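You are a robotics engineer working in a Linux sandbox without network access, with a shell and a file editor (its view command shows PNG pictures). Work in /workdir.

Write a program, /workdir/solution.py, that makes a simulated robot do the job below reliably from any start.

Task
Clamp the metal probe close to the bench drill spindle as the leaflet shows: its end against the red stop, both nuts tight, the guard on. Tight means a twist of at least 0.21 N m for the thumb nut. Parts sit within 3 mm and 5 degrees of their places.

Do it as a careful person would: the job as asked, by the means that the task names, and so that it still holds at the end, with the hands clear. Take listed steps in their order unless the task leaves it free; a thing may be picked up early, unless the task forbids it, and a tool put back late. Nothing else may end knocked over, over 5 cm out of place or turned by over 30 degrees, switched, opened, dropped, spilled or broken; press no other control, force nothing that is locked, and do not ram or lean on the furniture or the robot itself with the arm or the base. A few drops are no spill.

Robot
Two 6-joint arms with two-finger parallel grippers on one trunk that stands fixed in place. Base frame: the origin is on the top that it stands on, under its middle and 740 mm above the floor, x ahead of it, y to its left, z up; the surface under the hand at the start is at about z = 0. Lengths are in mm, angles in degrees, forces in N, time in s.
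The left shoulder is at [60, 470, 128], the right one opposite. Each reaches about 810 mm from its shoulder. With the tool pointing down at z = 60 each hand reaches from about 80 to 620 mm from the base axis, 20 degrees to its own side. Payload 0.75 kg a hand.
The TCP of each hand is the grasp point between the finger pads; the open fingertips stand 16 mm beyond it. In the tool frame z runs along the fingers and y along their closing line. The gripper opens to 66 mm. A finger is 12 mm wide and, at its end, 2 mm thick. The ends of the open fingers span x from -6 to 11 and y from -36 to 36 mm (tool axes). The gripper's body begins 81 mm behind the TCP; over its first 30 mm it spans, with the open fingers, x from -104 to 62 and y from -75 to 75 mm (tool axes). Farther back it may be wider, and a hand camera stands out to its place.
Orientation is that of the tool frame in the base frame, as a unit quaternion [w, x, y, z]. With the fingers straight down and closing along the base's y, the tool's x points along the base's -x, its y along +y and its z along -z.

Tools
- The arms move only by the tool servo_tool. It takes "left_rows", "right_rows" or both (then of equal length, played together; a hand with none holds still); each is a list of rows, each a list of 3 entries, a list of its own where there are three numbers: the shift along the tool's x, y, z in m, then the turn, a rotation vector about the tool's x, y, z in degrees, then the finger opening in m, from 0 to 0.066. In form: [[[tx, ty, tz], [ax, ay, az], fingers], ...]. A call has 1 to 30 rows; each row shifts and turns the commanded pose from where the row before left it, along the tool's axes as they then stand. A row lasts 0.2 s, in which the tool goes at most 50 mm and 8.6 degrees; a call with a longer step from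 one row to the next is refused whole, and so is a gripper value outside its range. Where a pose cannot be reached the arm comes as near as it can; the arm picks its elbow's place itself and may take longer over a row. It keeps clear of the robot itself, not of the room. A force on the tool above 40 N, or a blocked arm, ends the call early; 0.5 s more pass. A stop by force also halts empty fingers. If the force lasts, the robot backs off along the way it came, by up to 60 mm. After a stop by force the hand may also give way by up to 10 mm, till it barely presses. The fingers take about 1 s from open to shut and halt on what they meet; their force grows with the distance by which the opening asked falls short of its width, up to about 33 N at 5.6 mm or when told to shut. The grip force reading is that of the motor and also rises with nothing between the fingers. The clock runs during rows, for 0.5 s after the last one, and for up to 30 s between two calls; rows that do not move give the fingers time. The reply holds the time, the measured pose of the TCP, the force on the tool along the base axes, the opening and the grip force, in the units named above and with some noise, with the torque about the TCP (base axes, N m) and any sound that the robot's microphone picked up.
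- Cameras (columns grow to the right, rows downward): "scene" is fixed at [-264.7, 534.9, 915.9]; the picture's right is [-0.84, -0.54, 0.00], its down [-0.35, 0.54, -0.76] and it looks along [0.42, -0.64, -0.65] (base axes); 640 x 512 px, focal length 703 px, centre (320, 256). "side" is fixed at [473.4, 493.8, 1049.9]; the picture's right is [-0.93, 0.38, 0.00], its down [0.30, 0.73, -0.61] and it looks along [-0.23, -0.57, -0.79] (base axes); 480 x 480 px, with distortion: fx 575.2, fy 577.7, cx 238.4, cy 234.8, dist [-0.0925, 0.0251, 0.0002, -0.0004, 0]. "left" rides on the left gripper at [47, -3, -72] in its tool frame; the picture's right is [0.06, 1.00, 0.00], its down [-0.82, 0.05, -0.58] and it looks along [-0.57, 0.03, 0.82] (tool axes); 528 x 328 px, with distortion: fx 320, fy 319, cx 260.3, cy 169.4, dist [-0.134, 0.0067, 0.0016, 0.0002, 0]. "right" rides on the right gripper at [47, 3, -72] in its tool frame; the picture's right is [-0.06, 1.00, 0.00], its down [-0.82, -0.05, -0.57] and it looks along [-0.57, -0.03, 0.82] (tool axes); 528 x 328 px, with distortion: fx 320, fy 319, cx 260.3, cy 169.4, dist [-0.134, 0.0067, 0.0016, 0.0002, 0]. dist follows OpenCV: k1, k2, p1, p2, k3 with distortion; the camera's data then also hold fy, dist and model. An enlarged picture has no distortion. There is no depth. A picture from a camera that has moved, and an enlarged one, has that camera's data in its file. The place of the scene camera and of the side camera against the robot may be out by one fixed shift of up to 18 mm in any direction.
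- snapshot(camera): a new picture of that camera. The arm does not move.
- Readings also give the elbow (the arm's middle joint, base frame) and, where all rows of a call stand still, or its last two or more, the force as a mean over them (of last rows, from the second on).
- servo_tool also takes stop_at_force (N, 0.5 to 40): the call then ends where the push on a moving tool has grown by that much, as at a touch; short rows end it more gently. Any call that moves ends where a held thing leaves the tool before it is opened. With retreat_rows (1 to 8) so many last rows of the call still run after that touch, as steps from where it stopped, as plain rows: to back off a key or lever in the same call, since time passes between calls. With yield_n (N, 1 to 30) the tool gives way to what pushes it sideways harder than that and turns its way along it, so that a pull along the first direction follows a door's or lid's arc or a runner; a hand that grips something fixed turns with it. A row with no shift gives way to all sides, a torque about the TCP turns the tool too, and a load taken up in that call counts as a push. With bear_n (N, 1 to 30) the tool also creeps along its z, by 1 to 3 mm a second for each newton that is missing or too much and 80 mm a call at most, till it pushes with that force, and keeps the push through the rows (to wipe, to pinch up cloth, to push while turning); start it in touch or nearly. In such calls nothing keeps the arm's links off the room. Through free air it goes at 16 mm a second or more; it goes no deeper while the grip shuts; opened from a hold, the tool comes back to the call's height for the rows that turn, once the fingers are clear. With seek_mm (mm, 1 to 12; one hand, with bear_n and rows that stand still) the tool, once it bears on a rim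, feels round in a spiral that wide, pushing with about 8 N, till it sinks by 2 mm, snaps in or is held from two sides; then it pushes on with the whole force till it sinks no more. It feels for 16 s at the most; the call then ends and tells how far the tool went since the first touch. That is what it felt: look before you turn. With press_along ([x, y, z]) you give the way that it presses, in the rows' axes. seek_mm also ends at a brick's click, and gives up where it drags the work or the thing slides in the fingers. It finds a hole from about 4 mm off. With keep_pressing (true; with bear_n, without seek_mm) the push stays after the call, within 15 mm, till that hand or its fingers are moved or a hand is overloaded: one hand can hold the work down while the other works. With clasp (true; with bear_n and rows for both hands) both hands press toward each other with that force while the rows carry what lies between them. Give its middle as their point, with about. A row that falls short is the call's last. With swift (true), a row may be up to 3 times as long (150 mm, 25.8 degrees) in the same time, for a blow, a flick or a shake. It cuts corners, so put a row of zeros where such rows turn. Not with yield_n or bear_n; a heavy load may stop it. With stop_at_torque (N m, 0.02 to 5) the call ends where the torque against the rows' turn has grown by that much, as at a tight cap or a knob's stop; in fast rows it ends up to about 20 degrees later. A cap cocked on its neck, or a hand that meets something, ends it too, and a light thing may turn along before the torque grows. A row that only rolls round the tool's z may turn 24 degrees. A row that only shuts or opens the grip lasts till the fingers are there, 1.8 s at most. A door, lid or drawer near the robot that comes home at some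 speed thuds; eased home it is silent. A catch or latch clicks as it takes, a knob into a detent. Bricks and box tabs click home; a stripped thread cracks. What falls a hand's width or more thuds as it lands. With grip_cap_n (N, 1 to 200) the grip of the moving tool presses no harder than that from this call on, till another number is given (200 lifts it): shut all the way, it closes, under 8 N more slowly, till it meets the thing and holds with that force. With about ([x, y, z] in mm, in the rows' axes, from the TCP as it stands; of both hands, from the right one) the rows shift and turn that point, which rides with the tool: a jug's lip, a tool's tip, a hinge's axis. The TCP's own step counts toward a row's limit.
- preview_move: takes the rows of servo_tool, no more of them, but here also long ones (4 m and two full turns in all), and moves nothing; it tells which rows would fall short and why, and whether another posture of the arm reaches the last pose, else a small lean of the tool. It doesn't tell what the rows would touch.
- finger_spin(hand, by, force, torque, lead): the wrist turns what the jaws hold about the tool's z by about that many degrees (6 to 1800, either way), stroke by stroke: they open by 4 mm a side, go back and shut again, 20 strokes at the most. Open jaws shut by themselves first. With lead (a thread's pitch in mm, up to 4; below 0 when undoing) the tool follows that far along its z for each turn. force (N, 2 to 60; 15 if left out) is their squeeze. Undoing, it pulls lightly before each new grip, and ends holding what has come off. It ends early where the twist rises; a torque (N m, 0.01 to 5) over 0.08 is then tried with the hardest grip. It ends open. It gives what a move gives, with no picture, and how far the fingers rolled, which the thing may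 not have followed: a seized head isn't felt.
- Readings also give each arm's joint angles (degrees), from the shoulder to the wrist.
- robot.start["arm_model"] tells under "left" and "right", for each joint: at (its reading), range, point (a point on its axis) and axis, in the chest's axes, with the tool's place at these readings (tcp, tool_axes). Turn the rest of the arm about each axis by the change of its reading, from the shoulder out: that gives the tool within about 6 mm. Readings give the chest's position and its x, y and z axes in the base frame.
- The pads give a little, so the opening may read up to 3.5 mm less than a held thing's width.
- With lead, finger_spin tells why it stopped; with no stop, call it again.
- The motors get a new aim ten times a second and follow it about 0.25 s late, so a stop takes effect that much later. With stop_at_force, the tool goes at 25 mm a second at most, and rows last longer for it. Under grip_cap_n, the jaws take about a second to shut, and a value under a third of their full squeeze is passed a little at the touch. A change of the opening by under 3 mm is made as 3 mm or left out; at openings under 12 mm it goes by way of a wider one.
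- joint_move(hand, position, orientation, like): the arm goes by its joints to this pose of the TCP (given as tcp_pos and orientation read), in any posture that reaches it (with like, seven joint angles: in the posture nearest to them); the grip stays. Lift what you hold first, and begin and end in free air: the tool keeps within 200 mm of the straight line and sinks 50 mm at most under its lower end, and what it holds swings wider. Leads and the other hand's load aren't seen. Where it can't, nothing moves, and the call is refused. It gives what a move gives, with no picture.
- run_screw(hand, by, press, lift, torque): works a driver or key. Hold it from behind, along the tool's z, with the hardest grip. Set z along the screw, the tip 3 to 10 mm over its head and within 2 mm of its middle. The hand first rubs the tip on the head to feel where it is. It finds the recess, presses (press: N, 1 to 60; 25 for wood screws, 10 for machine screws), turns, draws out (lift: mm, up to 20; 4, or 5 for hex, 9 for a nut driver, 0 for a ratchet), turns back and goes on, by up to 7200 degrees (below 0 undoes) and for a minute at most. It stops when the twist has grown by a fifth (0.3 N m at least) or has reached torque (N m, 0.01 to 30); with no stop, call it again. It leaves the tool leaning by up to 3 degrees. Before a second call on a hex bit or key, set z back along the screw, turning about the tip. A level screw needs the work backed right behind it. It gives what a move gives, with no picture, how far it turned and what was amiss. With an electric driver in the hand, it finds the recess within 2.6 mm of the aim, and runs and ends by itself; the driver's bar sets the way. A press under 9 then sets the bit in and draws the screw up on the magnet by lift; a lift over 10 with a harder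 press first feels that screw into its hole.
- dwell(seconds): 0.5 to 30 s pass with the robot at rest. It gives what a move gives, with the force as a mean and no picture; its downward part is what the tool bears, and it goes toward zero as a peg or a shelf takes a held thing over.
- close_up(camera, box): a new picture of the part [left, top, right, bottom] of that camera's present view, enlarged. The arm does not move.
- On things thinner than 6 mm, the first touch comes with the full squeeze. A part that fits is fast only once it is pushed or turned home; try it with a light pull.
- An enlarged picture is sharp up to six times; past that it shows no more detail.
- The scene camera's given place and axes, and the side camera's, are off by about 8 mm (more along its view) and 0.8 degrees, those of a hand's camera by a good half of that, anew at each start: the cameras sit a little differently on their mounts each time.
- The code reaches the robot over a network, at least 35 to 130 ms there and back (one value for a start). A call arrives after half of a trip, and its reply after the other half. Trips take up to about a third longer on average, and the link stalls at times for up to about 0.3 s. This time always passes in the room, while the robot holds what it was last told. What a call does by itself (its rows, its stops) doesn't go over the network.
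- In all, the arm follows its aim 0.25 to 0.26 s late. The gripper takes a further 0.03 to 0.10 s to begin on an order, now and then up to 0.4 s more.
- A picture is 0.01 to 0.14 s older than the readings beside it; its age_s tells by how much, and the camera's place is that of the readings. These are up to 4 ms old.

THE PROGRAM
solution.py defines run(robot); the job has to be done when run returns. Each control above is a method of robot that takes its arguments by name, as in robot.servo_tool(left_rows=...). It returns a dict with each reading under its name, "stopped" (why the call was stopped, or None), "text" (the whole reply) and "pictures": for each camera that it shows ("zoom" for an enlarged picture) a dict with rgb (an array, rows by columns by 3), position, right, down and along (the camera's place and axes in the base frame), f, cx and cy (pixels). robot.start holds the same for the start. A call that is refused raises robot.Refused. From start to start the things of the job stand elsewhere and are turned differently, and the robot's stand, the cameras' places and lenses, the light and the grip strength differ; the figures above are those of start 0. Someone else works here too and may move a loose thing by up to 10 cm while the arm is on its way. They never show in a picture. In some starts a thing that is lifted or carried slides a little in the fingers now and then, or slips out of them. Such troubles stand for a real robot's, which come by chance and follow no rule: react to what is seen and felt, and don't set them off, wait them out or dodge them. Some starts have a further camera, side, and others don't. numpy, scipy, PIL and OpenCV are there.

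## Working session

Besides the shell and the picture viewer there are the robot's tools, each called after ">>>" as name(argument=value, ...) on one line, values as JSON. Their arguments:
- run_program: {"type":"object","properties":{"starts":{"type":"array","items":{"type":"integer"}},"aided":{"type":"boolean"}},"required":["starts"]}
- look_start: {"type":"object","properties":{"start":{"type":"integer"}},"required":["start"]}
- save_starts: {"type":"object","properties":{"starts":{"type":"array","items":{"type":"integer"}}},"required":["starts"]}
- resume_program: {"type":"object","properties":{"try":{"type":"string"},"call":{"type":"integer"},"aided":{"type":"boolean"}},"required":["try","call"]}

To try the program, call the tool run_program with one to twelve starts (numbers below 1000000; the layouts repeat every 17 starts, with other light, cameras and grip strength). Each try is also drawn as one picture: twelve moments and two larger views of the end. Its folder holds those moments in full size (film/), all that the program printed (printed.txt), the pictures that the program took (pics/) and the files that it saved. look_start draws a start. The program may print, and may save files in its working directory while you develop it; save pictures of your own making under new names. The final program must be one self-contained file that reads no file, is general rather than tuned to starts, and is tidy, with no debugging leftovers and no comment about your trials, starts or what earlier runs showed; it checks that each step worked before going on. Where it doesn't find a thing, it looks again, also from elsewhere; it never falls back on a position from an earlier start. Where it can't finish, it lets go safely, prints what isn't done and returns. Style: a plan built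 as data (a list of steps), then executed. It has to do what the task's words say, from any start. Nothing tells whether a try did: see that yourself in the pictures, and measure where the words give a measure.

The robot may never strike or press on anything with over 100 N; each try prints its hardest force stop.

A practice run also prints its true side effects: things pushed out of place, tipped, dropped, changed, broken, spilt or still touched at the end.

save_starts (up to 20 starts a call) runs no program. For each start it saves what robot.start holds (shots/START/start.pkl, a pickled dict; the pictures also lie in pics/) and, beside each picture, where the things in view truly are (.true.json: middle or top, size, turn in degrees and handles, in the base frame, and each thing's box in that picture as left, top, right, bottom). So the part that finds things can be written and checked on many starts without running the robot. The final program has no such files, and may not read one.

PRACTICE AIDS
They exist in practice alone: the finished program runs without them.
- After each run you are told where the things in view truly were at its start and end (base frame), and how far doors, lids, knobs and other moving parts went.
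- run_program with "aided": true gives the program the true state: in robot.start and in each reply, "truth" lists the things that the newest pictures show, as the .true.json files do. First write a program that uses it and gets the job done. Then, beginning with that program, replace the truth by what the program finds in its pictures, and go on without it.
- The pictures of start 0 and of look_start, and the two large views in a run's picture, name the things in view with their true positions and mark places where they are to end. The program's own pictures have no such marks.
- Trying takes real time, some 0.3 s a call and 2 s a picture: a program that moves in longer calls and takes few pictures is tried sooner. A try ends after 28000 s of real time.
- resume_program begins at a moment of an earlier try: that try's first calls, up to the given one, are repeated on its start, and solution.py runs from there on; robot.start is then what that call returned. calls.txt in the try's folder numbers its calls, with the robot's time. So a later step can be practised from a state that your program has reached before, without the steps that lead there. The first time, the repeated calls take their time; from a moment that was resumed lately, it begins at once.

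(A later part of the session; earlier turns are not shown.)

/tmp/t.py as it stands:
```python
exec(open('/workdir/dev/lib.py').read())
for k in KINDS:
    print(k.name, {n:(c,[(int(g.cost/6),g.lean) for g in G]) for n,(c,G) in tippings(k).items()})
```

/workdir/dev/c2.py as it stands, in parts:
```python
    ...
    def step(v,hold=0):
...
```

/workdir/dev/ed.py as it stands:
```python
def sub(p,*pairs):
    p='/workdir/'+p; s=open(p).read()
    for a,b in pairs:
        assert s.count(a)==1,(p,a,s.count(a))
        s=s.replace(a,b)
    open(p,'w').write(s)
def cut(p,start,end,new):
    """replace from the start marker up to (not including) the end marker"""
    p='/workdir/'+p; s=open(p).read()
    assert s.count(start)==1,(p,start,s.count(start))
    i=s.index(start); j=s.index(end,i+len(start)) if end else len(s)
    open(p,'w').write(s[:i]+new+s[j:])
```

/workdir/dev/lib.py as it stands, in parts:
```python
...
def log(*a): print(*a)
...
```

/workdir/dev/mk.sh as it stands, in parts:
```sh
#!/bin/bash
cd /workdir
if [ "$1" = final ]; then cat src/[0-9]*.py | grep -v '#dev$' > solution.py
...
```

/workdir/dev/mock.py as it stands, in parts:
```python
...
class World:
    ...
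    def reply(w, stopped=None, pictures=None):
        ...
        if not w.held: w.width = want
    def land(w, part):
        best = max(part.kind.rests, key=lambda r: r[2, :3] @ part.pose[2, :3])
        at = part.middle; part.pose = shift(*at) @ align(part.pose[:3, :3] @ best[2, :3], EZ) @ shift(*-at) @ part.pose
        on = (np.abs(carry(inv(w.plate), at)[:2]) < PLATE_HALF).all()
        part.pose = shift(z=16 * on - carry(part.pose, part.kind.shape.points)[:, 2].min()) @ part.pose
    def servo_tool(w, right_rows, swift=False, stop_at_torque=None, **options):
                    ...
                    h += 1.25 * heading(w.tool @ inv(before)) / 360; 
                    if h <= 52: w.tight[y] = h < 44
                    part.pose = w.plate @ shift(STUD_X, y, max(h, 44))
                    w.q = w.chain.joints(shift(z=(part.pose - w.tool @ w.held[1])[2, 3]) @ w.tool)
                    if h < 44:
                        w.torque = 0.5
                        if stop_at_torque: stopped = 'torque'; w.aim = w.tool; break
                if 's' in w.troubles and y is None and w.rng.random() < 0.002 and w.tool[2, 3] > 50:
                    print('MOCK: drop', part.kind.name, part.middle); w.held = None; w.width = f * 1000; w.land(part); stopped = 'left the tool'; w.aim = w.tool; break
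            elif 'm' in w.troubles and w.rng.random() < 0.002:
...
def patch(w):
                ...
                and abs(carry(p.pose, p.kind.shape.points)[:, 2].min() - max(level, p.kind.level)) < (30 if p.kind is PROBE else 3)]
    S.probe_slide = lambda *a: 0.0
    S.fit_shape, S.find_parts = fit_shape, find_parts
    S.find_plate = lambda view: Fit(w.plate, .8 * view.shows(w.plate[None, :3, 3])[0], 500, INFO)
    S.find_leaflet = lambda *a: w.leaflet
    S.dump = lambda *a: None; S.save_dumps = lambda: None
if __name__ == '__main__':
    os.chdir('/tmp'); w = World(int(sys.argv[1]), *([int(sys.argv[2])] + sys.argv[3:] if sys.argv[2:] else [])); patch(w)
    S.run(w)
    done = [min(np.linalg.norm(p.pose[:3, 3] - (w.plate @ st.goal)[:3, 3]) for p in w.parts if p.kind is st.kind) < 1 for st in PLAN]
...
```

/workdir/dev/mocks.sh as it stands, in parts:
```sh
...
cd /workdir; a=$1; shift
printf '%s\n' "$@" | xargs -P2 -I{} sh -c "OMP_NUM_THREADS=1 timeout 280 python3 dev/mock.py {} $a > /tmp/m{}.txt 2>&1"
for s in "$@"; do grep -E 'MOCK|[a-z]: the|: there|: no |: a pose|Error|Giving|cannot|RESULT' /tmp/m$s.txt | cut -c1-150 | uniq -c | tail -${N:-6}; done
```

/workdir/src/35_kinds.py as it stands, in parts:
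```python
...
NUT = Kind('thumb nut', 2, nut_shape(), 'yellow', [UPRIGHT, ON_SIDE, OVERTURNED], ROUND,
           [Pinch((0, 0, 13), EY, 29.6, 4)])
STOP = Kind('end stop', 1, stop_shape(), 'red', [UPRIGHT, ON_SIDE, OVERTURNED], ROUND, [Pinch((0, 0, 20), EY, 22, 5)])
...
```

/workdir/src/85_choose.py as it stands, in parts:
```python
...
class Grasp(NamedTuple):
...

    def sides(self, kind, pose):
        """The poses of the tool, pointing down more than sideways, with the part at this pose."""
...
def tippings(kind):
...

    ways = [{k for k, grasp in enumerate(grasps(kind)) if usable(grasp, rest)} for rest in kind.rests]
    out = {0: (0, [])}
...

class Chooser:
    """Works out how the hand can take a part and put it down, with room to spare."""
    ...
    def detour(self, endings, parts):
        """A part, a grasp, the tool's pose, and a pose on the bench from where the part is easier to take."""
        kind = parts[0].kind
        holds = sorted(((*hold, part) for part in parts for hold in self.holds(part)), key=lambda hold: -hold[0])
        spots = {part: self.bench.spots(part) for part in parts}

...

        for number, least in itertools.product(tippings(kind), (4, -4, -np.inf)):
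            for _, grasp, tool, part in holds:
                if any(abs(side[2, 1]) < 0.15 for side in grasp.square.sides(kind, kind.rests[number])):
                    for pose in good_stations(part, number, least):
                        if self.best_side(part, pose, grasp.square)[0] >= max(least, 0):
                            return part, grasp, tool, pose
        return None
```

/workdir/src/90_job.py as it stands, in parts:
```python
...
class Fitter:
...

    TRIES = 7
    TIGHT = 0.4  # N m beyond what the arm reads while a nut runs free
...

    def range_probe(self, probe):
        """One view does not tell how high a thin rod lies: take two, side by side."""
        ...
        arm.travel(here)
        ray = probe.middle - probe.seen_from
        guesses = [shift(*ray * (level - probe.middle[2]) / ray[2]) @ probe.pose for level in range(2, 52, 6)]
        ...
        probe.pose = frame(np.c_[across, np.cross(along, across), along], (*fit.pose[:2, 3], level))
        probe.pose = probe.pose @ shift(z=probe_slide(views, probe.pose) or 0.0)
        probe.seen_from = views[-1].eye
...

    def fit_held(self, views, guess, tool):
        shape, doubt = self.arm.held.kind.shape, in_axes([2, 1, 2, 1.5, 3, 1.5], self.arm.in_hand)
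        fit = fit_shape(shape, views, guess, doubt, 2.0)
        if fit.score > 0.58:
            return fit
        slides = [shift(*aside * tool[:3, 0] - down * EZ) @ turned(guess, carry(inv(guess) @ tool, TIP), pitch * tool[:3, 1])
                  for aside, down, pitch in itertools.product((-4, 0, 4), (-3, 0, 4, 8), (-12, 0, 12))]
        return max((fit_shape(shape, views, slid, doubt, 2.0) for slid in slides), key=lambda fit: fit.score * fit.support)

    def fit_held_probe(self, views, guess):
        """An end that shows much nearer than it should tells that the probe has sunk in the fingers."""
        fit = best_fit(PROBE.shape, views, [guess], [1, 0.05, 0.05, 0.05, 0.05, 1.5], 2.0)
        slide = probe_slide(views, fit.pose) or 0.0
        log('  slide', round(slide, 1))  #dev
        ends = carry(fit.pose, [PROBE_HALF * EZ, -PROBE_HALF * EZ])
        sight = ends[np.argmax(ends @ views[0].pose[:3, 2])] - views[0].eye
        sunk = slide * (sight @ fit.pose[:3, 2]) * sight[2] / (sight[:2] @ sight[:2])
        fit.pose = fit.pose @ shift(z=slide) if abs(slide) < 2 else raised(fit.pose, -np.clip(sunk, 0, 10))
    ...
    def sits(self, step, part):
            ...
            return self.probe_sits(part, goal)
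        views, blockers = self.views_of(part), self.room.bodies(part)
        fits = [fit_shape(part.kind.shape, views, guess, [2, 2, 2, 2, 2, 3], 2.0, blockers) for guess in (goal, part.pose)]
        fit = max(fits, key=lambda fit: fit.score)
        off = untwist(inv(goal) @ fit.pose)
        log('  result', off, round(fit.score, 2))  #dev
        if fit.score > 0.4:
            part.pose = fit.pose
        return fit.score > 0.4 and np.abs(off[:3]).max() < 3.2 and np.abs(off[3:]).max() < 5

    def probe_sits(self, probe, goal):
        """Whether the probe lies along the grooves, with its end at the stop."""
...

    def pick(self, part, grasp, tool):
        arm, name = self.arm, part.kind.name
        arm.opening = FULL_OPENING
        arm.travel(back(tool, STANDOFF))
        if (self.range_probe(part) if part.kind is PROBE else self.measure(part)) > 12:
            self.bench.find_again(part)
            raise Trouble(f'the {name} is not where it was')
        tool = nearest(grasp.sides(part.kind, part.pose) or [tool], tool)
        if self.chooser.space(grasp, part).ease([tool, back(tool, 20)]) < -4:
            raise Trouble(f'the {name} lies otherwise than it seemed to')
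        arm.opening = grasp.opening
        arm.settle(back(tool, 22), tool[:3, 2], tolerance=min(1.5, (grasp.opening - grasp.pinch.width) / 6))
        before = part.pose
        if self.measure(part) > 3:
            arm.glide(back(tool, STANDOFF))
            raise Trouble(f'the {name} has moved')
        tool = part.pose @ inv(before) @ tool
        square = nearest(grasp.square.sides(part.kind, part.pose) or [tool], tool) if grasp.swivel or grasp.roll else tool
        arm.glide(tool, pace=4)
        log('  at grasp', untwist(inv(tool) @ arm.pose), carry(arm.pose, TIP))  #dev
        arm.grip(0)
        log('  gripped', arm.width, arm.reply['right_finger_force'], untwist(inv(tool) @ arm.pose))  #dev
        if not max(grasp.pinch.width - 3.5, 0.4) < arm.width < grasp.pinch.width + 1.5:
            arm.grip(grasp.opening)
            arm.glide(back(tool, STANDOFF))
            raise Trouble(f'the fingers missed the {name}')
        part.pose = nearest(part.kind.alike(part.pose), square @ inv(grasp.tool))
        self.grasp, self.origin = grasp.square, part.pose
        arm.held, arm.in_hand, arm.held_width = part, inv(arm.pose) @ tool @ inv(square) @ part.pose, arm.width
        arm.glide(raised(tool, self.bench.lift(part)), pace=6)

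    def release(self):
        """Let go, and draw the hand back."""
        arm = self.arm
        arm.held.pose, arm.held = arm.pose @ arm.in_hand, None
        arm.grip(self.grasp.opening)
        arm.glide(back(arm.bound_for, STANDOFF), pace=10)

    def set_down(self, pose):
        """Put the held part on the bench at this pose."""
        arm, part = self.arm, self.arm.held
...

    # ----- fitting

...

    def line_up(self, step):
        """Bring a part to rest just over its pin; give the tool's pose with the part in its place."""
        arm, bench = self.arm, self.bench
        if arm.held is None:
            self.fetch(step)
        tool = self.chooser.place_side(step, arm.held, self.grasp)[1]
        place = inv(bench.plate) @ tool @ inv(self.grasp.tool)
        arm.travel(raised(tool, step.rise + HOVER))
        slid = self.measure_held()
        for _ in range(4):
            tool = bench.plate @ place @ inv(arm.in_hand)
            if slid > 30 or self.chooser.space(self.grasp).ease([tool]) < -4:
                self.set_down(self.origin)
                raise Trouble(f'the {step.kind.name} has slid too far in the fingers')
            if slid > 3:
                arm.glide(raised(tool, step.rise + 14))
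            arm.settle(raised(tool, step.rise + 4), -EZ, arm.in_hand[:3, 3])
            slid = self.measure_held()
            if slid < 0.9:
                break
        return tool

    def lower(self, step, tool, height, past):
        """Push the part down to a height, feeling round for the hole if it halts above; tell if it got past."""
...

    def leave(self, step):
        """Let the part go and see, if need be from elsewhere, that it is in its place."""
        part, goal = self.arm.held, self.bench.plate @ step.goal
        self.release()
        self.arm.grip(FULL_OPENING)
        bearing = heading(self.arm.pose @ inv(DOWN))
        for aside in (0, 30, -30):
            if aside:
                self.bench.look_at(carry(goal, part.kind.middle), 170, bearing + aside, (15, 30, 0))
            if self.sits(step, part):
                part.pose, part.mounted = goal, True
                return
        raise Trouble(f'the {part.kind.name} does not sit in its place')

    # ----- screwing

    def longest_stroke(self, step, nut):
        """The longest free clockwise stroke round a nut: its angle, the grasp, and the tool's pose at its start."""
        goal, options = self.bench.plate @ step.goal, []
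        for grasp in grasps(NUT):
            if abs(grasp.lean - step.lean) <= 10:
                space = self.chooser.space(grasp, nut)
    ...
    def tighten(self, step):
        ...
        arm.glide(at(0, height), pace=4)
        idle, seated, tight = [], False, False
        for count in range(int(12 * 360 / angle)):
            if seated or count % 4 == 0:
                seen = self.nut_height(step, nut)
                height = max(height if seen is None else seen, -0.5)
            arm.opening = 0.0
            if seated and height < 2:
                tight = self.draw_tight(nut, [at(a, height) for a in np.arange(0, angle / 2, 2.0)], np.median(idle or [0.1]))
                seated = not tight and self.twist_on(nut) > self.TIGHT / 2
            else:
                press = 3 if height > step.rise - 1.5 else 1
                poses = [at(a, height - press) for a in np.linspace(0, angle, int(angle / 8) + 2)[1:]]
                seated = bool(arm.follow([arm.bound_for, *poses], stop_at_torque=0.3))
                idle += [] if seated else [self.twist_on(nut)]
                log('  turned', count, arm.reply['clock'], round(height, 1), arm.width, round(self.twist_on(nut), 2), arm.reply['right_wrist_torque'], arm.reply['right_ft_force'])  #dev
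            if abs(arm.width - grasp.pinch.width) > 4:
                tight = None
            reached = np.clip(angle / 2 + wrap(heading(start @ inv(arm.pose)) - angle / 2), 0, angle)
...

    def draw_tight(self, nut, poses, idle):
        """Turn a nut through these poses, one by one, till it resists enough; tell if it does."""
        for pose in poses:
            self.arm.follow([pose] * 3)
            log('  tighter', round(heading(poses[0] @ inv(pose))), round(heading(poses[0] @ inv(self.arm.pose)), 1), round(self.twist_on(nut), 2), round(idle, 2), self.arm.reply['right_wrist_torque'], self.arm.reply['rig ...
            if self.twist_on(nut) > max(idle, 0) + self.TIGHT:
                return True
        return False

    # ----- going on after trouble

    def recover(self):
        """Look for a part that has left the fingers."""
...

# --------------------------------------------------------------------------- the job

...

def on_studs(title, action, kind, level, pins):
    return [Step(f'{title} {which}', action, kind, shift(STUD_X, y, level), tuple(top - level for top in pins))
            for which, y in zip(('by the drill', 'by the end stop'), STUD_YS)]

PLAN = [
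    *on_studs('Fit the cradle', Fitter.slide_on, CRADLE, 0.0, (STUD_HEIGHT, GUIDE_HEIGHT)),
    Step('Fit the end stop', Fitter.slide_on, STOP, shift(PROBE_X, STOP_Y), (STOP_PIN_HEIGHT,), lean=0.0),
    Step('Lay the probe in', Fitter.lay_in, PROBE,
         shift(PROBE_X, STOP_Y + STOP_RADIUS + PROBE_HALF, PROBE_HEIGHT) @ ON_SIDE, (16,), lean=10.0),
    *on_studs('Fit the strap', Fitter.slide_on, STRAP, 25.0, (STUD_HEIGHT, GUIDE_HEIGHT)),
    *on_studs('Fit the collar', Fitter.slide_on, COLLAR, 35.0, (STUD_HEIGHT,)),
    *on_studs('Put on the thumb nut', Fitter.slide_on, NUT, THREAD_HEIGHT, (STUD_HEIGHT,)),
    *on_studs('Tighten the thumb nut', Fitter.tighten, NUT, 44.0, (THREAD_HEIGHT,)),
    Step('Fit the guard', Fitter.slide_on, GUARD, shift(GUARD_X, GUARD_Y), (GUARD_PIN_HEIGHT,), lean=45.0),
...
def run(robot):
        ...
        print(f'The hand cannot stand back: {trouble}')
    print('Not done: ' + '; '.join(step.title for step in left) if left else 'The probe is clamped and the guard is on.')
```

```bash
cd /workdir; cat > /tmp/e4.py <<'EOF'
exec(open('/workdir/dev/ed.py').read())
sub('src/35_kinds.py', ("[Pinch((0, 0, 13), EY, 29.6, 4)])", "[Pinch((0, 0, 13), EY, 29.6, 4), Pinch((0, 0, 13), EY, 29.6, 1)])"))
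sub('src/85_choose.py',
("""    def sides(self, kind, pose):""", '''    def neighbours(self, kind):
        """This grasp and those that lean a little otherwise: a part let go so near to a rest falls into it."""
        near = [other for other in grasps(kind) if other.pinch is self.pinch
                and other.tool[:3, 1] @ self.tool[:3, 1] > 0 and abs(wrap(other.lean - self.lean)) <= 10]
        return sorted(near, key=lambda other: abs(wrap(other.lean - self.lean)))

    def sides(self, kind, pose):'''))
cut('src/85_choose.py', "    ways = [{k for k, grasp", "class Chooser:", '''    out, nearer = {0: (0, [])}, [kind.rests[0]]
    for count in (1, 2, 3):
        for number, rest in enumerate(kind.rests):
            ways = [grasp for grasp in grasps(kind) if number not in out and usable(grasp, rest)
                    and any(usable(other, goal) for other in grasp.neighbours(kind) for goal in nearer)]
            if ways:
                out[number] = count, ways
        nearer = [kind.rests[number] for number in out]
    return out


''')
cut('src/85_choose.py', "        for number, least in itertools.product(tippings", None, '''        for number, least in itertools.product(tippings(kind), (4, -4, -np.inf)):
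            options = [(merit - abs(wrap(put.lean - grasp.lean)) / 2, part, grasp, tool, put)
                       for merit, grasp, tool, part in holds for put in grasp.neighbours(kind)
                       if (put.lean == grasp.lean or put.sides(kind, kind.rests[number]) and abs(part.pose[2] @ kind.rests[number][2]) < 1e9)
                       and any(abs(side[2, 1]) < 0.15 for side in put.sides(kind, kind.rests[number]))]
            for _, part, grasp, tool, put in sorted(options, key=lambda option: -option[0]):
                for pose in good_stations(part, number, least):
                    if self.best_side(part, pose, put)[0] >= max(least, 0):
                        return part, grasp, tool, put, pose
        return None

''')
sub('src/85_choose.py', ("""                       if (put.lean == grasp.lean or put.sides(kind, kind.rests[number]) and abs(part.pose[2] @ kind.rests[number][2]) < 1e9)
                       and any(abs(side""", """                       if any(abs(side"""),
('''"""A part, a grasp, the tool's pose, and a pose on the bench from where the part is easier to take."""''',
 '''"""A part, the grasp and the tool's pose to take it, and the grasp and its pose to lay it down more handily."""'''),
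("""        holds = sorted(((*hold, part) for part in parts for hold in self.holds(part)), key=lambda hold: -hold[0])
""", """        holds = [(*hold, part) for part in parts for hold in self.holds(part)]
"""))

cut('src/90_job.py', "    TRIES = 7", "    def range_probe(", '''    TRIES = 10
    TIGHT = 0.28  # N m beyond what the arm reads while a nut runs free

    def __init__(self, bench):
        self.bench, self.arm, self.room = bench, bench.arm, bench.room
        self.chooser = Chooser(bench)
        self.grasp, self.origin = None, None

    @property
    def hold(self):
        """The grasp as it has turned out."""
        return self.grasp._replace(tool=inv(self.arm.in_hand))

    # ----- measuring

    def views_of(self, part):
        view = self.arm.look()
        return [view, self.arm.zoom(view, carry(part.pose, part.kind.shape.points))]

    def measure(self, part):
        """Fit a part that lies loose; tell how far it is from where it was thought to be."""
        views, blockers = self.views_of(part), self.room.bodies(part, self.room.fixed.get('rest'))
        if part.kind is PROBE:
            fit, flipped = fit_probe(views, [part.pose], [4, 4, 0.1, 0.1, 0.1, 4], blockers), False
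        else:
            for angles in ((0,), (0, -8, 8, -16, 16)):
                guesses = [spun(part.pose, part.kind.middle, angle) for angle in angles]
                fit, flipped = fit_any_way_up(part.kind, views, guesses, [4, 4, 0.7, 1, 1, 8], blockers)
                if fit.score > 0.58:
                    break
        moved_by = np.linalg.norm(carry(fit.pose, part.kind.middle) - part.middle)
        log('  measure', untwist(fit.pose), round(fit.score, 2), round(moved_by, 1), 'FLIPPED' * flipped)  #dev
        if fit.score < 0.42:
            return np.inf
        part.pose, part.merit = fit.pose, Bench.SURE
        if flipped:
            part.pose = laid_flat(part.kind, fit.pose)
            raise Trouble(f'the {part.kind.name} lies the other way round')
        return moved_by

''')
cut('src/90_job.py', "        ray = probe.middle - probe.seen_from", "        probe.pose = probe.pose @ shift(z=probe_slide", '''        rays = carry(probe.pose, [-PROBE_HALF * EZ, PROBE_HALF * EZ]) - probe.seen_from
        blockers = self.room.bodies(probe, self.room.fixed.get('rest'))
        for levels in ([(z, z) for z in range(2, 52, 6)], itertools.permutations(range(2, 52, 8), 2)):
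            ends = [probe.seen_from + rays * ((np.array(pair) - probe.seen_from[2]) / rays[:, 2])[:, None] for pair in levels]
            guesses = [probe.pose, *(probe_pose((a + b) / 2, b - a) for a, b in ends)]
            fit = fit_probe(views, guesses, [5, 5, 5, 4, 4, 4], blockers)
            log('  ranged', fit.pose[:3, 3], round(90 - tilt(fit.pose), 1), round(fit.score, 2))  #dev
            if fit.score > 0.45:
                break
        else:
            return np.inf
        level, along = fit.pose[2, 3], fit.pose[:3, 2]
        for usual in (PROBE_RADIUS, PROBE_RADIUS + PROBE.level, PLATE_HEIGHT + PROBE_HEIGHT):
            if abs(level - usual) < 3 and abs(along[2]) < 0.035:
                level, along = usual, along * [1, 1, 0]
        probe.pose = probe_pose((*fit.pose[:2, 3], level), along)
''')
cut('src/90_job.py', "    def fit_held(self", "    def fit_held_probe(", '''    def fit_held(self, views, guess, tool):
        """Where a part does not show as it should, try it slid in the fingers, and then swung round in them."""
        shape, doubt = self.arm.held.kind.shape, in_axes([2, 1, 2, 1.5, 3, 1.5], self.arm.in_hand)
        pivot, best = carry(inv(guess) @ tool, TIP - 2 * EZ), Fit(guess)
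        for slides in ([(0, 0, 0)], itertools.product((-4, 0, 4), (-3, 0, 4, 8), (-12, 0, 12)),
                       itertools.product((0,), (0, 4), [*range(-84, -20, 12), *range(24, 90, 12)])):
            poses = [shift(*aside * tool[:3, 0] - down * EZ) @ turned(guess, pivot, pitch * tool[:3, 1])
                     for aside, down, pitch in slides]
            best = max([best, *(fit_shape(shape, views, pose, doubt, 2.0) for pose in poses)],
                       key=lambda fit: fit.score * fit.support)
            if len(poses) > 1:
                best = fit_shape(shape, views, best.pose, doubt, 2.0)
            if best.score > 0.58:
                break
        return best

''')
cut('src/90_job.py', "        views, blockers = self.views_of(part), self.room.bodies(part)\n        fits", "    def probe_sits(", '''        views, blockers = self.views_of(part), self.room.bodies(part)
        fit, _ = fit_any_way_up(part.kind, views, [goal, part.pose], [2, 2, 2, 2, 2, 3], blockers)
        off = untwist(inv(goal) @ fit.pose)
        log('  result', off, round(fit.score, 2))  #dev
        if fit.score > 0.42:
            part.pose = fit.pose
        return fit.score > 0.42 and np.abs(off[:3]).max() < 2.8 and np.abs(off[3:]).max() < 5

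''')
cut('src/90_job.py', "    def pick(self", "    # ----- fitting", '''    def pick(self, part, grasp, tool):
        """Look at a part from close by, take it, and lift it."""
        arm, name = self.arm, part.kind.name
        self.chooser.shunned.append(tool)
        arm.opening = FULL_OPENING
        arm.travel(back(tool, STANDOFF))
        if (self.range_probe(part) if part.kind is PROBE else self.measure(part)) > 12:
            self.bench.find_again(part)
            raise Trouble(f'the {name} is not where it was')
        tool = nearest(grasp.sides(part.kind, part.pose) or [tool], tool)
        if self.chooser.space(grasp, part).ease([tool, back(tool, 20)]) < -4:
            raise Trouble(f'the {name} lies otherwise than it seemed to')
        try:
            tool = self.close_on(part, grasp, tool)
        except Trouble:
            arm.grip(grasp.opening)
            arm.glide(back(tool, STANDOFF))
            raise
        self.chooser.shunned.pop()
        arm.glide(raised(tool, self.bench.lift(part)), pace=6)
        if self.measure_held() == np.inf:
            self.put_back()
            raise Trouble(f'the {name} does not show in the fingers as it should')

    def close_on(self, part, grasp, tool):
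        """Bring the fingers round a part and shut them; give the pose of the tool there."""
        arm, before = self.arm, part.pose
        arm.opening = grasp.opening
        arm.settle(back(tool, 22), tool[:3, 2], tolerance=min(1.5, (grasp.opening - grasp.pinch.width) / 6))
        if self.measure(part) > 3:
            raise Trouble(f'the {part.kind.name} has moved')
        tool = part.pose @ inv(before) @ tool
        square = nearest(grasp.square.sides(part.kind, part.pose) or [tool], tool) if grasp.swivel or grasp.roll else tool
        arm.glide(tool, pace=4)
        above = carry(arm.pose, TIP)[2] - carry(tool, TIP)[2]
        if above > 0.6:
            arm.glide(raised(tool, -min(above, 2.0)))
        log('  at grasp', untwist(inv(tool) @ arm.pose), carry(arm.pose, TIP), round(above, 1))  #dev
        arm.grip(0)
        log('  gripped', arm.width, arm.reply['right_finger_force'], untwist(inv(tool) @ arm.pose))  #dev
        if not max(grasp.pinch.width - 3.5, 0.4) < arm.width < grasp.pinch.width + 1.5:
            raise Trouble(f'the fingers missed the {part.kind.name}')
        part.pose = nearest(part.kind.alike(part.pose), square @ inv(grasp.tool))
        self.grasp, self.origin = grasp.square, part.pose
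        arm.held, arm.in_hand, arm.held_width = part, inv(arm.pose) @ tool @ inv(square) @ part.pose, arm.width
        return tool

    def release(self):
        """Let go, and draw the hand back."""
        arm = self.arm
        arm.held.pose, arm.held = arm.pose @ arm.in_hand, None
        arm.grip(self.grasp.opening)
        arm.glide(back(arm.bound_for, STANDOFF), pace=10)

    def set_down(self, pose):
        """Put the held part on the bench at this pose; where it hangs askew, lower it till the bench bears it."""
        arm, part = self.arm, self.arm.held
        tool = self.chooser.best_side(part, pose, self.grasp)[1]
        if tool is None:
            raise Trouble(f'the {part.kind.name} cannot be put down there')
        pose, hanging = tool @ inv(self.grasp.tool), min(np.ptp(part.points, axis=0).max() / 2, 35)
        arm.travel(raised(tool, HOVER + hanging))
        shows = self.measure_held() < np.inf
        flat = pose @ inv(arm.in_hand)
        if shows and self.chooser.space(self.grasp).ease([raised(flat, 1.5), raised(flat, HOVER)]) > -2:
            arm.glide(raised(flat, HOVER + hanging / 2), raised(flat, 6))
            arm.glide(raised(flat, -1), pace=4)
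        else:
            hanging = max(part.kind.lowest(pose) - part.kind.lowest(tool @ arm.in_hand), 0) if shows else hanging
            for rise in np.linspace(hanging + 3, -1, int(hanging / 3) + 2):
                arm.glide(raised(tool, rise), pace=5)
                log('  touch', round(rise, 1), round((arm.pose - tool)[2, 3] - rise, 1))  #dev
                if (arm.pose - tool)[2, 3] - rise > 5:
                    break
        self.release()
        part.pose, part.seen_from = pose, carry(arm.pose, arm.calibration.mount[:3, 3])

    def put_back(self):
        """Put the held part where it lay, or else on some free spot."""
        part, chooser = self.arm.held, self.chooser
        spots = self.bench.spots(part)
        poses = itertools.chain([self.origin] * bool(part.kind is PROBE or part.kind.lowest(self.origin) < 2),
                                *(chooser.stations(part, part.kind.rests[number], spots) for number in tippings(part.kind)))
        self.set_down(next((pose for pose in poses if chooser.best_side(part, pose, self.grasp)[0] >= 0), self.origin))

    def fetch(self, step):
        """Take up a part for a step, in a grasp with which it can be put in its place."""
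        bench, chooser = self.bench, self.chooser
        bench.search(bench.plate[:3, 3], lambda: [step.kind] * (not bench.loose(step.kind)))
        parts = [part for part in bench.loose(step.kind) if bench.on_plate(part.middle)] or bench.loose(step.kind)
        if not parts:
            raise Trouble(f'no {step.kind.name} is to be seen')
        endings = chooser.endings(step, parts[0])
        for _ in range(5):
            (_, grasp, tool), part = max(((chooser.direct(endings, part, part.pose), part) for part in parts),
                                         key=lambda option: option[0][0])
            if grasp is not None:
                log('direct', part.middle, grasp.lean, grasp.cost)  #dev
                return self.pick(part, grasp, tool)
            detour = chooser.detour(endings, parts)
            if detour is None:
                break
            part, grasp, tool, put, pose = detour
            log('detour', part.middle, grasp[2:], put.lean, untwist(pose))  #dev
            self.pick(part, grasp, tool)
            self.grasp, parts = put, [part]
            self.set_down(pose)
        for part in parts:
            bench.find_again(part)
        raise Trouble(f'there is no way to hold the {step.kind.name}')

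''')
cut('src/90_job.py', "    def line_up(self", "    def lower(self", '''    def line_up(self, step):
        """Bring a part to rest just over its pin; give the tool's pose with the part in its place."""
        arm, bench, loosely = self.arm, self.bench, step._replace(goal=raised(step.goal, 1.5))
        if arm.held is None:
            self.fetch(step)
        ease, tool = self.chooser.place_side(loosely, arm.held, self.hold)
        if ease > -4:
            place = raised(inv(bench.plate) @ tool @ arm.in_hand, -1.5)
            arm.travel(raised(tool, step.rise + HOVER))
            for attempt in range(5):
                slid = self.measure_held()
                tool = bench.plate @ place @ inv(arm.in_hand)
                if slid == np.inf or self.chooser.space(self.grasp).ease([raised(tool, 1.5)]) < -4:
                    break
                if attempt == 4 or attempt and slid < 0.9:
                    return tool
                if slid > 3:
                    arm.glide(raised(tool, step.rise + 14))
                arm.settle(raised(tool, step.rise + 4), -EZ, arm.in_hand[:3, 3])
        self.put_back()
        raise Trouble(f'the {step.kind.name} has slid too far in the fingers')

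''')
sub('src/90_job.py',
("""            self.set_down(self.origin)
            raise Trouble('the probe does not""", """            self.put_back()
            raise Trouble('the probe does not"""),
("            if abs(grasp.lean - step.lean) <= 10:", "            if grasp.pinch is NUT.pinches[0] and abs(grasp.lean - step.lean) <= 10:"))
cut('src/90_job.py', "        idle, seated, tight = [], False, False", "            if abs(arm.width - grasp.pinch.width) > 4:", '''        idle, seated, tight = [], False, False
        for count in range(int(14 * 360 / angle)):
            if seated or count % 4 == 0:
                seen = self.nut_height(step, nut)
                height = max(height if seen is None else seen, -0.5)
                seated = height < (2.0 if seated else 0.3)  # the jaws may slip over the nut's corners with no stop
            arm.opening = 0.0
            if seated:
                poses = [at(a, height) for a in np.arange(0, min(angle, 44), 2.0)]
                tight, seated = self.draw_tight(nut, poses, np.median(idle or [0.1])), False
            else:
                press, stroke = 3 if height > step.rise - 1.5 else 1, angle if height > 1.2 else min(angle, 90)
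                poses = [at(a, height - press) for a in np.linspace(0, stroke, int(stroke / 8) + 2)[1:]]
                seated = bool(arm.follow([arm.bound_for, *poses], stop_at_torque=0.3 if height > 1.2 else 0.22))
                idle += [] if seated else [self.twist_on(nut)]
                log('  turned', count, arm.reply['clock'], round(height, 1), arm.width, round(self.twist_on(nut), 2), arm.reply['right_wrist_torque'], arm.reply['right_ft_force'])  #dev
''')
cut('src/90_job.py', "    def draw_tight(", "    # ----- going on after trouble", '''    def draw_tight(self, nut, poses, idle):
        """Turn a nut through these poses, one by one, till it resists amply; tell if it has resisted enough."""
        most = 0.0
        for pose in poses:
            self.arm.follow([pose] * 3)
            log('  tighter', round(heading(poses[0] @ inv(pose))), round(heading(poses[0] @ inv(self.arm.pose)), 1), round(self.twist_on(nut), 2), round(idle, 2), self.arm.reply['right_wrist_torque'], self.arm.reply['right_ft_force'], self.arm.width)  #dev
            most = max(most, self.twist_on(nut) - max(idle, 0))
            if most > 1.4 * self.TIGHT:
                break
        return bool(most > self.TIGHT)

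''')
cut('src/90_job.py', "    def recover(self):", "# --------------------------------------------------------------------------- the job", '''    def recover(self, step):
        """Look for a part that has left the fingers; tell if it has fallen into its place."""
        arm, part = self.arm, self.arm.held
        if not arm.slipped:
            return False
        part.pose, arm.held = arm.pose @ arm.in_hand, None
        goal = self.bench.plate @ step.goal
        if np.linalg.norm((part.pose - goal)[:2, 3]) < 8:
            arm.grip(self.grasp.opening)
            arm.glide(back(arm.bound_for, STANDOFF), pace=10)
            if self.confirm(step, part):
                return True
        arm.grip(FULL_OPENING)
        self.bench.find_again(part)
        return False

    def do(self, step):
        """Carry a step out, and try again where it goes wrong."""
        for tries_left in reversed(range(self.TRIES)):
            try:
                return self.recover(step) or step.action(self, step)
            except Trouble as trouble:
                print(f'{step.title}: {trouble}')
                if not tries_left:
                    raise

    def stand_back(self):
        """Put down what the hand holds, and take it clear of the work."""
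        arm = self.arm
        try:
            if arm.held is not None and not arm.slipped:
                self.put_back()
        finally:
            arm.held = None
            arm.grip(FULL_OPENING)
            arm.travel(arm.home)


''')
cut('src/90_job.py', "    def leave(self, step):", "    # ----- screwing", '''    def leave(self, step):
        """Let the part go and see that it is in its place."""
        part = self.arm.held
        self.release()
        if not self.confirm(step, part):
            raise Trouble(f'the {part.kind.name} does not sit in its place')

    def confirm(self, step, part):
        """Look, if need be from elsewhere, whether a part is in its place."""
        self.arm.grip(FULL_OPENING)
        bearing, goal = heading(self.arm.pose @ inv(DOWN)), self.bench.plate @ step.goal
        for aside in (0, 30, -30):
            if aside:
                self.bench.look_at(carry(goal, part.kind.middle), 170, bearing + aside, (15, 30, 0))
            if self.sits(step, part):
                part.pose, part.mounted = goal, True
                return True
        return False

''')
sub('src/90_job.py',
("""def on_studs(title, action, kind, level, pins):
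    return [Step(f'{title} {which}', action, kind, shift(STUD_X, y, level), tuple(top - level for top in pins))""",
"""def on_studs(title, action, kind, level, pins, lean=35.0):
    return [Step(f'{title} {which}', action, kind, shift(STUD_X, y, level), tuple(top - level for top in pins), lean)"""),
("STRAP, 25.0, (STUD_HEIGHT, GUIDE_HEIGHT))", "STRAP, 25.5, (STUD_HEIGHT, GUIDE_HEIGHT), lean=20.0)"),
("COLLAR, 35.0, (STUD_HEIGHT,))", "COLLAR, 35.5, (STUD_HEIGHT,), lean=15.0)"),
("NUT, 44.0, (THREAD", "NUT, 44.5, (THREAD"))
EOF
python3 /tmp/e4.py; dev/mk.sh; python3 /tmp/t.py; grep -h "result" runs/014*/printed.txt | sed 's/.*result//' | head -0; python3 - <<'EOF'
import re,glob,collections,numpy as np
R=collections.defaultdict(list)
for f in glob.glob('/workdir/runs/014*/printed.txt'):
    cur=None
    for l in open(f):
        if l.startswith('===== ') and 'state' not in l: cur=' '.join(l.split()[1:5]).replace(' by','')
        m=re.search(r'(result|nut) \[([^\]]*)\] ([0-9.]+)',l)
        if m and m.group(1)=='result': R[cur].append([float(x) for x in m.group(2).split()]+[float(m.group(3))])
np.set_printoptions(precision=2,suppress=True)
for k,v in R.items():
    v=np.array(v); print(k,len(v),'mean',v.mean(0),'min',v.min(0),'max',v.max(0))
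EOF
```

```text
built 2371
cradle {0: (0, []), 4: (1, [(0, -60), (0, -55), (0, -50), (0, -45), (0, -40), (0, 40), (0, 45), (0, 50), (0, 55)]), 5: (1, [(0, 40), (0, 45), (0, 50), (0, 55), (0, -60), (0, -55), (0, -50), (0, -45), (0, -40)]), 1: (2, [(1, 40), (1, 45), (1, 50), (1, 55), (1, 60), (1, 120), (1, 125), (1, 130), (1, 135), (1, -140), (1, -135), (1, -130), (1, -125), (1, -120), (1, -60), (1, -55), (1, -50), (1, -45)]), 2: (2, [(1, -140), (1, -135), (1, -130), (1, -125), (1, -120), (1, -60), (1, -55), (1, -50), (1, -45), (1, 40), (1, 45), (1, 50), (1, 55), (1, 60), (1, 120), (1, 125), (1, 130), (1, 135)]), 3: (2, [(0, -150), (0, -145), (0, -140), (0, -135), (0, 130), (0, 135), (0, 140), (0, 145), (0, 150), (0, -150), (0, -145), (0, -140), (0, -135), (0, 130), (0, 135), (0, 140), (0, 145), (0, 150)])}
strap {0: (0, []), 1: (1, [(1, -60), (1, -55), (1, -50), (1, -45), (1, 40), (1, 45), (1, 50), (1, 55)]), 2: (1, [(1, 40), (1, 45), (1, 50), (1, 55), (1, -60), (1, -55), (1, -50), (1, -45)]), 4: (1, [(0, -60), (0, -55), (0, -50), (0, -45), (0, -40), (0, 40), (0, 45), (0, 50), (0, 55)]), 5: (1, [(0, 45), (0, 50), (0, 55), (0, -60), (0, -55), (0, -50), (0, -45)]), 3: (2, [(0, -145), (0, -140), (0, -135), (0, 135), (0, 140), (0, 145), (0, 150), (0, -150), (0, -145), (0, -140), (0, -135), (0, 130), (0, 135), (0, 140), (0, 145), (1, -150), (1, -145), (1, -140), (1, -135), (1, 130), (1, 135), (1, 140), (1, 145), (1, -150), (1, -145), (1, -140), (1, -135), (1, 130), (1, 135), (1, 140), (1, 145)])}
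collar {0: (0, []), 1: (1, [(0, -60), (0, -55), (0, -50), (0, -45), (0, 40), (0, 45), (0, 50), (0, 55)])}
thumb nut {0: (0, []), 1: (1, [(0, -60), (0, -55), (0, -50), (0, -45), (0, 40), (0, 45), (0, 50), (0, 55), (1, -60), (1, -55), (1, -50), (1, -45), (1, -40), (1, 40), (1, 45), (1, 50), (1, 55)]), 2: (2, [(1, -150), (1, -145), (1, -140), (1, -135), (1, 130), (1, 135), (1, 140), (1, 145), (1, 150)])}
end stop {0: (0, []), 1: (1, [(0, -60), (0, -55), (0, -50), (0, -45), (0, 40), (0, 45), (0, 50), (0, 55), (0, 60)]), 2: (2, [(0, -150), (0, -145), (0, -140), (0, -135), (0, 130), (0, 135), (0, 140), (0, 145)])}
guard {0: (0, []), 1: (1, [(0, -60), (0, -55), (0, -50), (0, 50), (0, 55), (0, -60), (0, -55), (0, -50), (0, 50), (0, 55)])}
probe {0: (0, [])}
Fit the cradle 23 mean [ 0.63 -0.04 -0.79  0.03 -0.37 -0.16  0.75] min [-0.27 -0.68 -1.65 -0.99 -1.06 -0.54  0.68] max [1.82 0.69 0.11 0.98 1.04 0.23 0.83]
Fit the end stop 11 mean [ 0.65 -0.16 -0.75 -0.25 -0.12 -0.08  0.7 ] min [-1.02 -0.8  -1.8  -1.89 -4.08 -0.39  0.61] max [ 3.16  0.2  -0.08  0.23  2.    0.18  0.85]
Lay the probe in 11 mean [ 0.27 -0.   -0.01  0.   -0.09  0.    0.76] min [-0.1  -0.01 -0.02  0.   -0.32  0.    0.71] max [ 0.65 -0.   -0.    0.01  0.12  0.    0.8 ]
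Fit the strap 21 mean [ 0.07 -0.16  2.09 -0.34  0.28 -0.02  0.8 ] min [-0.89 -0.74  1.08 -1.3  -0.53 -0.55  0.65] max [0.74 0.39 3.06 1.01 3.84 0.44 0.88]
Fit the collar 20 mean [0.2  0.2  0.64 0.46 0.03 0.01 0.69] min [-0.53 -0.25 -0.36  0.12 -0.96 -0.19  0.65] max [0.66 0.66 1.42 1.67 0.3  0.57 0.76]
Put on the thumb 20 mean [-0.21 -0.06 -0.15 -0.11  0.29 -0.05  0.65] min [-0.86 -0.59 -1.12 -0.78 -0.28 -0.35  0.57] max [0.34 0.36 0.45 0.4  0.93 0.17 0.71]
Fit the guard 10 mean [ 0.    0.01 -0.22  0.16  0.38  0.02  0.58] min [-1.23 -0.59 -1.03 -0.28 -0.73 -0.49  0.51] max [0.9  0.72 1.31 0.72 2.81 0.73 0.64]
```

```bash
cd /workdir; for s in 17 19 21 24 27 30; do awk '/===== Lay the probe/,/===== Fit the strap by the drill/' runs/014_start$s/printed.txt | grep "result" | cut -c1-170; done; python3 dev/sh.py 014_start17 $(awk '/===== Lay the probe/,/===== Fit the strap by the drill/' runs/014_start17/printed.txt | grep result | grep -o '#[0-9]*' | tr -d '#' | sed 's/$/r/')
```

```text
      #79       #80   result [ 0.26 -0.   -0.01  0.   -0.24  0.  ] 0.8 end -1.0658141036401503e-13 stop [-0.35 -0.5  -0.02] 0.61
      #66       #67   result [ 0.38 -0.    0.    0.01 -0.19  0.  ] 0.77 end -0.20000000000010587 stop [-0.   -0.71 -0.01] 0.7
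      #60       #61   result [ 0.52 -0.   -0.02  0.01 -0.08  0.  ] 0.77 end -0.20000000000010587 stop [-0.13 -0.38 -0.01] 0.64
      #61       #62   result [ 0.04 -0.   -0.01  0.01 -0.04  0.  ] 0.71 end -1.0658141036401503e-13 stop [ 0.82  0.27 -0.04] 0.53
      #61       #62   result [ 0.08 -0.   -0.    0.    0.04 -0.  ] 0.76 end -1.0658141036401503e-13 stop [ 0.46 -0.08 -0.02] 0.58
      #61       #62   result [-0.1  -0.   -0.01  0.01 -0.14  0.  ] 0.79 end -0.10000000000010623 stop [ 0.12 -0.29 -0.02] 0.6
```

View /workdir/pics/m.png

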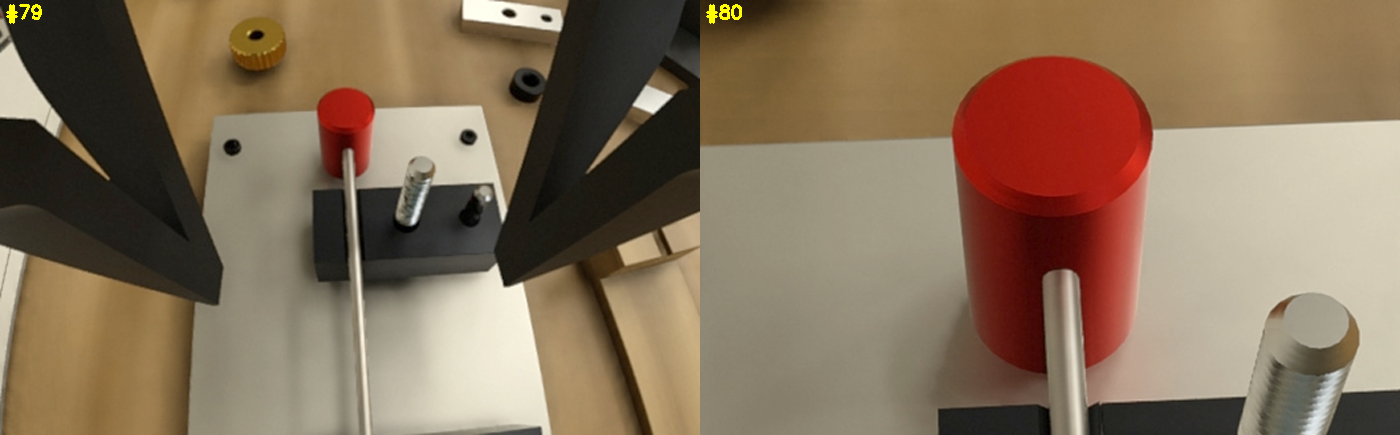

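```bash
cd /workdir; cat > /tmp/e5.py <<'EOF'
exec(open('/workdir/dev/ed.py').read())
sub('src/90_job.py',
("np.abs(off[:3]).max() < 2.8 and", "np.all(np.abs(off[:3]) < (3.4, 3.4, 2.8)) and"),
("    def leave(self, step):", '''    def push_home(self, step):
        """Before the probe is clamped, see that it still touches the stop; slide it there if it does not."""
        arm, probe = self.arm, next(part for part in self.room.parts if part.kind is PROBE and part.mounted)
        endings = self.chooser.endings(step, probe)
        for _ in range(4 if endings else 0):
            grasp = endings[0][2]
            tool = self.chooser.place_side(step, probe, grasp)[1]
            arm.opening = FULL_OPENING
            arm.travel(back(tool, STANDOFF))
            if self.confirm(step, probe):
                return
            arm.travel(back(tool, STANDOFF))
            arm.opening = grasp.opening
            arm.settle(back(tool, 22), tool[:3, 2])
            arm.glide(tool, pace=4)
            arm.grip(0)
            arm.glide(shift(*-6 * self.bench.plate[:3, 1]) @ tool, pace=1.5)
            arm.grip(grasp.opening)
            arm.glide(back(arm.bound_for, STANDOFF), pace=10)
        self.doubts.append('the pictures do not show that the probe touches the stop')

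    def leave(self, step):'''),
("        self.grasp, self.origin = None, None\n", "        self.grasp, self.origin = None, None\n        self.doubts = []\n"),
("""PLAN = [
""", """PROBE_PLACE = shift(PROBE_X, STOP_Y + STOP_RADIUS + PROBE_HALF, PROBE_HEIGHT) @ ON_SIDE

PLAN = [
"""),
("""    Step('Lay the probe in', Fitter.lay_in, PROBE,
         shift(PROBE_X, STOP_Y + STOP_RADIUS + PROBE_HALF, PROBE_HEIGHT) @ ON_SIDE, (16,), lean=10.0),
""", """    Step('Lay the probe in', Fitter.lay_in, PROBE, PROBE_PLACE, (16,), lean=10.0),
"""),
("""    *on_studs('Tighten""", """    Step('See that the probe is at the stop', Fitter.push_home, PROBE, PROBE_PLACE, (16,), lean=10.0),
    *on_studs('Tighten"""),
("""    print('Not done: ' + '; '.join(step.title for step in left) if left else 'The probe is clamped and the guard is on.')""",
"""    undone = [*fitter.doubts, *(step.title for step in left)]
    print('Not done: ' + '; '.join(undone) if undone else 'The probe is clamped and the guard is on.')
"""))
sub('dev/mock.py',
("w.tight[y] = h < 44\n", "w.tight[y] = h < 44.5\n"), ("max(h, 44))", "max(h, 44.5))"), ("if h < 44:", "if h < 44.5:"),
("    S.probe_slide = lambda *a: 0.0\n", """    S.probe_slide = lambda *a: 0.0
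    def strays(self, view, kind):
        known = [p.middle for p in self.room.parts if p.kind is kind]
        return [view.project(carry(p.pose, kind.painted)) for p in w.parts if p.kind is kind and view.shows(p.middle[None])[0] and all(np.linalg.norm(p.middle - m) > 12 for m in known)]
    def fit_outlines(kind, views, outlines):
        return [min((p.pose for p in w.parts if p.kind is kind), key=lambda p: np.linalg.norm(views[0].project(carry(p, kind.middle)) - outlines[0].mean(0)))]
    S.Bench.strays, S.fit_outlines = strays, fit_outlines
"""),
("    def land(w, part):\n", "    def land(w, part, tumble=False):\n        if tumble: part.pose = turned(part.pose, part.kind.middle, w.rng.normal(0, 100, 3)); part.pose = min(part.kind.alike(part.pose), key=lambda p: -max(r[2, :3] @ p[2, :3] for r in part.kind.rests))\n        if tumble and part.kind is COLLAR and part.pose[2, 2] < -0.5: part.pose = part.kind.flipped(part.pose)[1]\n"),
("w.land(part); stopped = 'left", "w.land(part, 't' in w.troubles); print('MOCK: lands', part.middle.round(), part.pose[2, :3].round(1)); stopped = 'left"),
("w.rng.random() < 0.002 and w.tool[2, 3] > 50", "w.rng.random() < (0.005 if 't' in w.troubles else 0.002) and w.tool[2, 3] > 50"),
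("        part.pose = shift(z=16 * on", """        for _ in range(200):
            part.pose = shift(z=16 * on - carry(part.pose, part.kind.shape.points)[:, 2].min()) @ part.pose
            others = np.vstack([carry(o.pose, o.points) for o in [*w.parts, *w.fixed.values()] if o is not part])
            others = others[others[:, 2] > 16 * on + 0.5]
            if not tumble or cKDTree(others[:, :2]).query(carry(part.pose, part.points)[:, :2])[0].min() > 8: break
            part.pose = shift(*w.rng.normal(0, 8, 2)) @ part.pose; on = (np.abs(carry(inv(w.plate), part.middle)[:2]) < PLATE_HALF).all()
        part.pose = shift(z=16 * on"""))
EOF
python3 /tmp/e5.py; dev/mk.sh; time dev/mocks.sh "0 x" 0 1 2 3 4 5
```

```text
built 2397
      2 MOCK: near 1.3 [ 290. -116.   17.]
      1 RESULT ['0', '0', 'x'] ++++++++--++++ clock 813 calls 604 pics 209 cpu 98 worst gap 1.3
      1 RESULT ['1', '0', 'x'] ++++++++--++++ clock 748 calls 543 pics 191 cpu 65 worst gap 1.9
      1 RESULT ['2', '0', 'x'] ++++++++--++++ clock 815 calls 618 pics 204 cpu 78 worst gap 2.0
      1 RESULT ['3', '0', 'x'] ++++++++--++++ clock 745 calls 501 pics 185 cpu 62 worst gap 1.6
      2 MOCK: near 1.4 [ 290. -116.   17.]
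      1 RESULT ['4', '0', 'x'] ++++++++--++++ clock 816 calls 577 pics 203 cpu 74 worst gap 1.4
      1 RESULT ['5', '0', 'x'] ++++++++--++++ clock 765 calls 559 pics 191 cpu 70 worst gap 1.6
real	3m52.287s
user	7m26.446s
sys	0m2.059s
```

```bash
cd /workdir; sed -i 's/timeout 280/timeout ${T:-280}/' dev/mocks.sh; time N=40 T=550 dev/mocks.sh "1 st" 6 7
```

```text
      1 MOCK: drop strap [ 202.81 -155.86   86.48]
      1 MOCK: lands [ 191. -143.    6.] [ 0.  0. -1.]
      1 Fit the strap by the drill: the strap slipped out of the fingers
      1 MOCK: drop strap [ 312.55 -194.09   87.04]
      1 MOCK: lands [ 375. -172.   46.] [ 1. -0.  0.]
      1 Fit the strap by the drill: the strap slipped out of the fingers
      1 MOCK: drop strap [ 311.13 -193.9    95.72]
      1 MOCK: lands [ 274. -226.   46.] [-1. -0.  0.]
      1 Fit the strap by the drill: the strap slipped out of the fingers
      1 RESULT ['6', '1', 'st'] ++++++++--++++ clock 1062 calls 784 pics 290 cpu 135 worst gap 2.0
      1 MOCK: drop strap [ 251.61 -234.71   98.12]
      1 MOCK: lands [ 267. -241.   22.] [-0.  0. -1.]
      1 Fit the strap by the drill: the strap slipped out of the fingers
      1 MOCK: drop strap [ 199.88 -140.28   81.74]
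      1 MOCK: lands [ 200. -140.   10.] [-0.  1.  0.]
      1 Fit the strap by the drill: the strap slipped out of the fingers
      1 MOCK: drop strap [  97.86 -346.94   44.72]
      1 MOCK: lands [  98. -347.   31.] [-1. -0. -0.]
      1 Fit the strap by the end stop: the strap slipped out of the fingers
      1 RESULT ['7', '1', 'st'] ++++++++--++++ clock 967 calls 714 pics 237 cpu 138 worst gap 1.8
real	2m19.437s
user	4m31.832s
sys	0m1.000s
```

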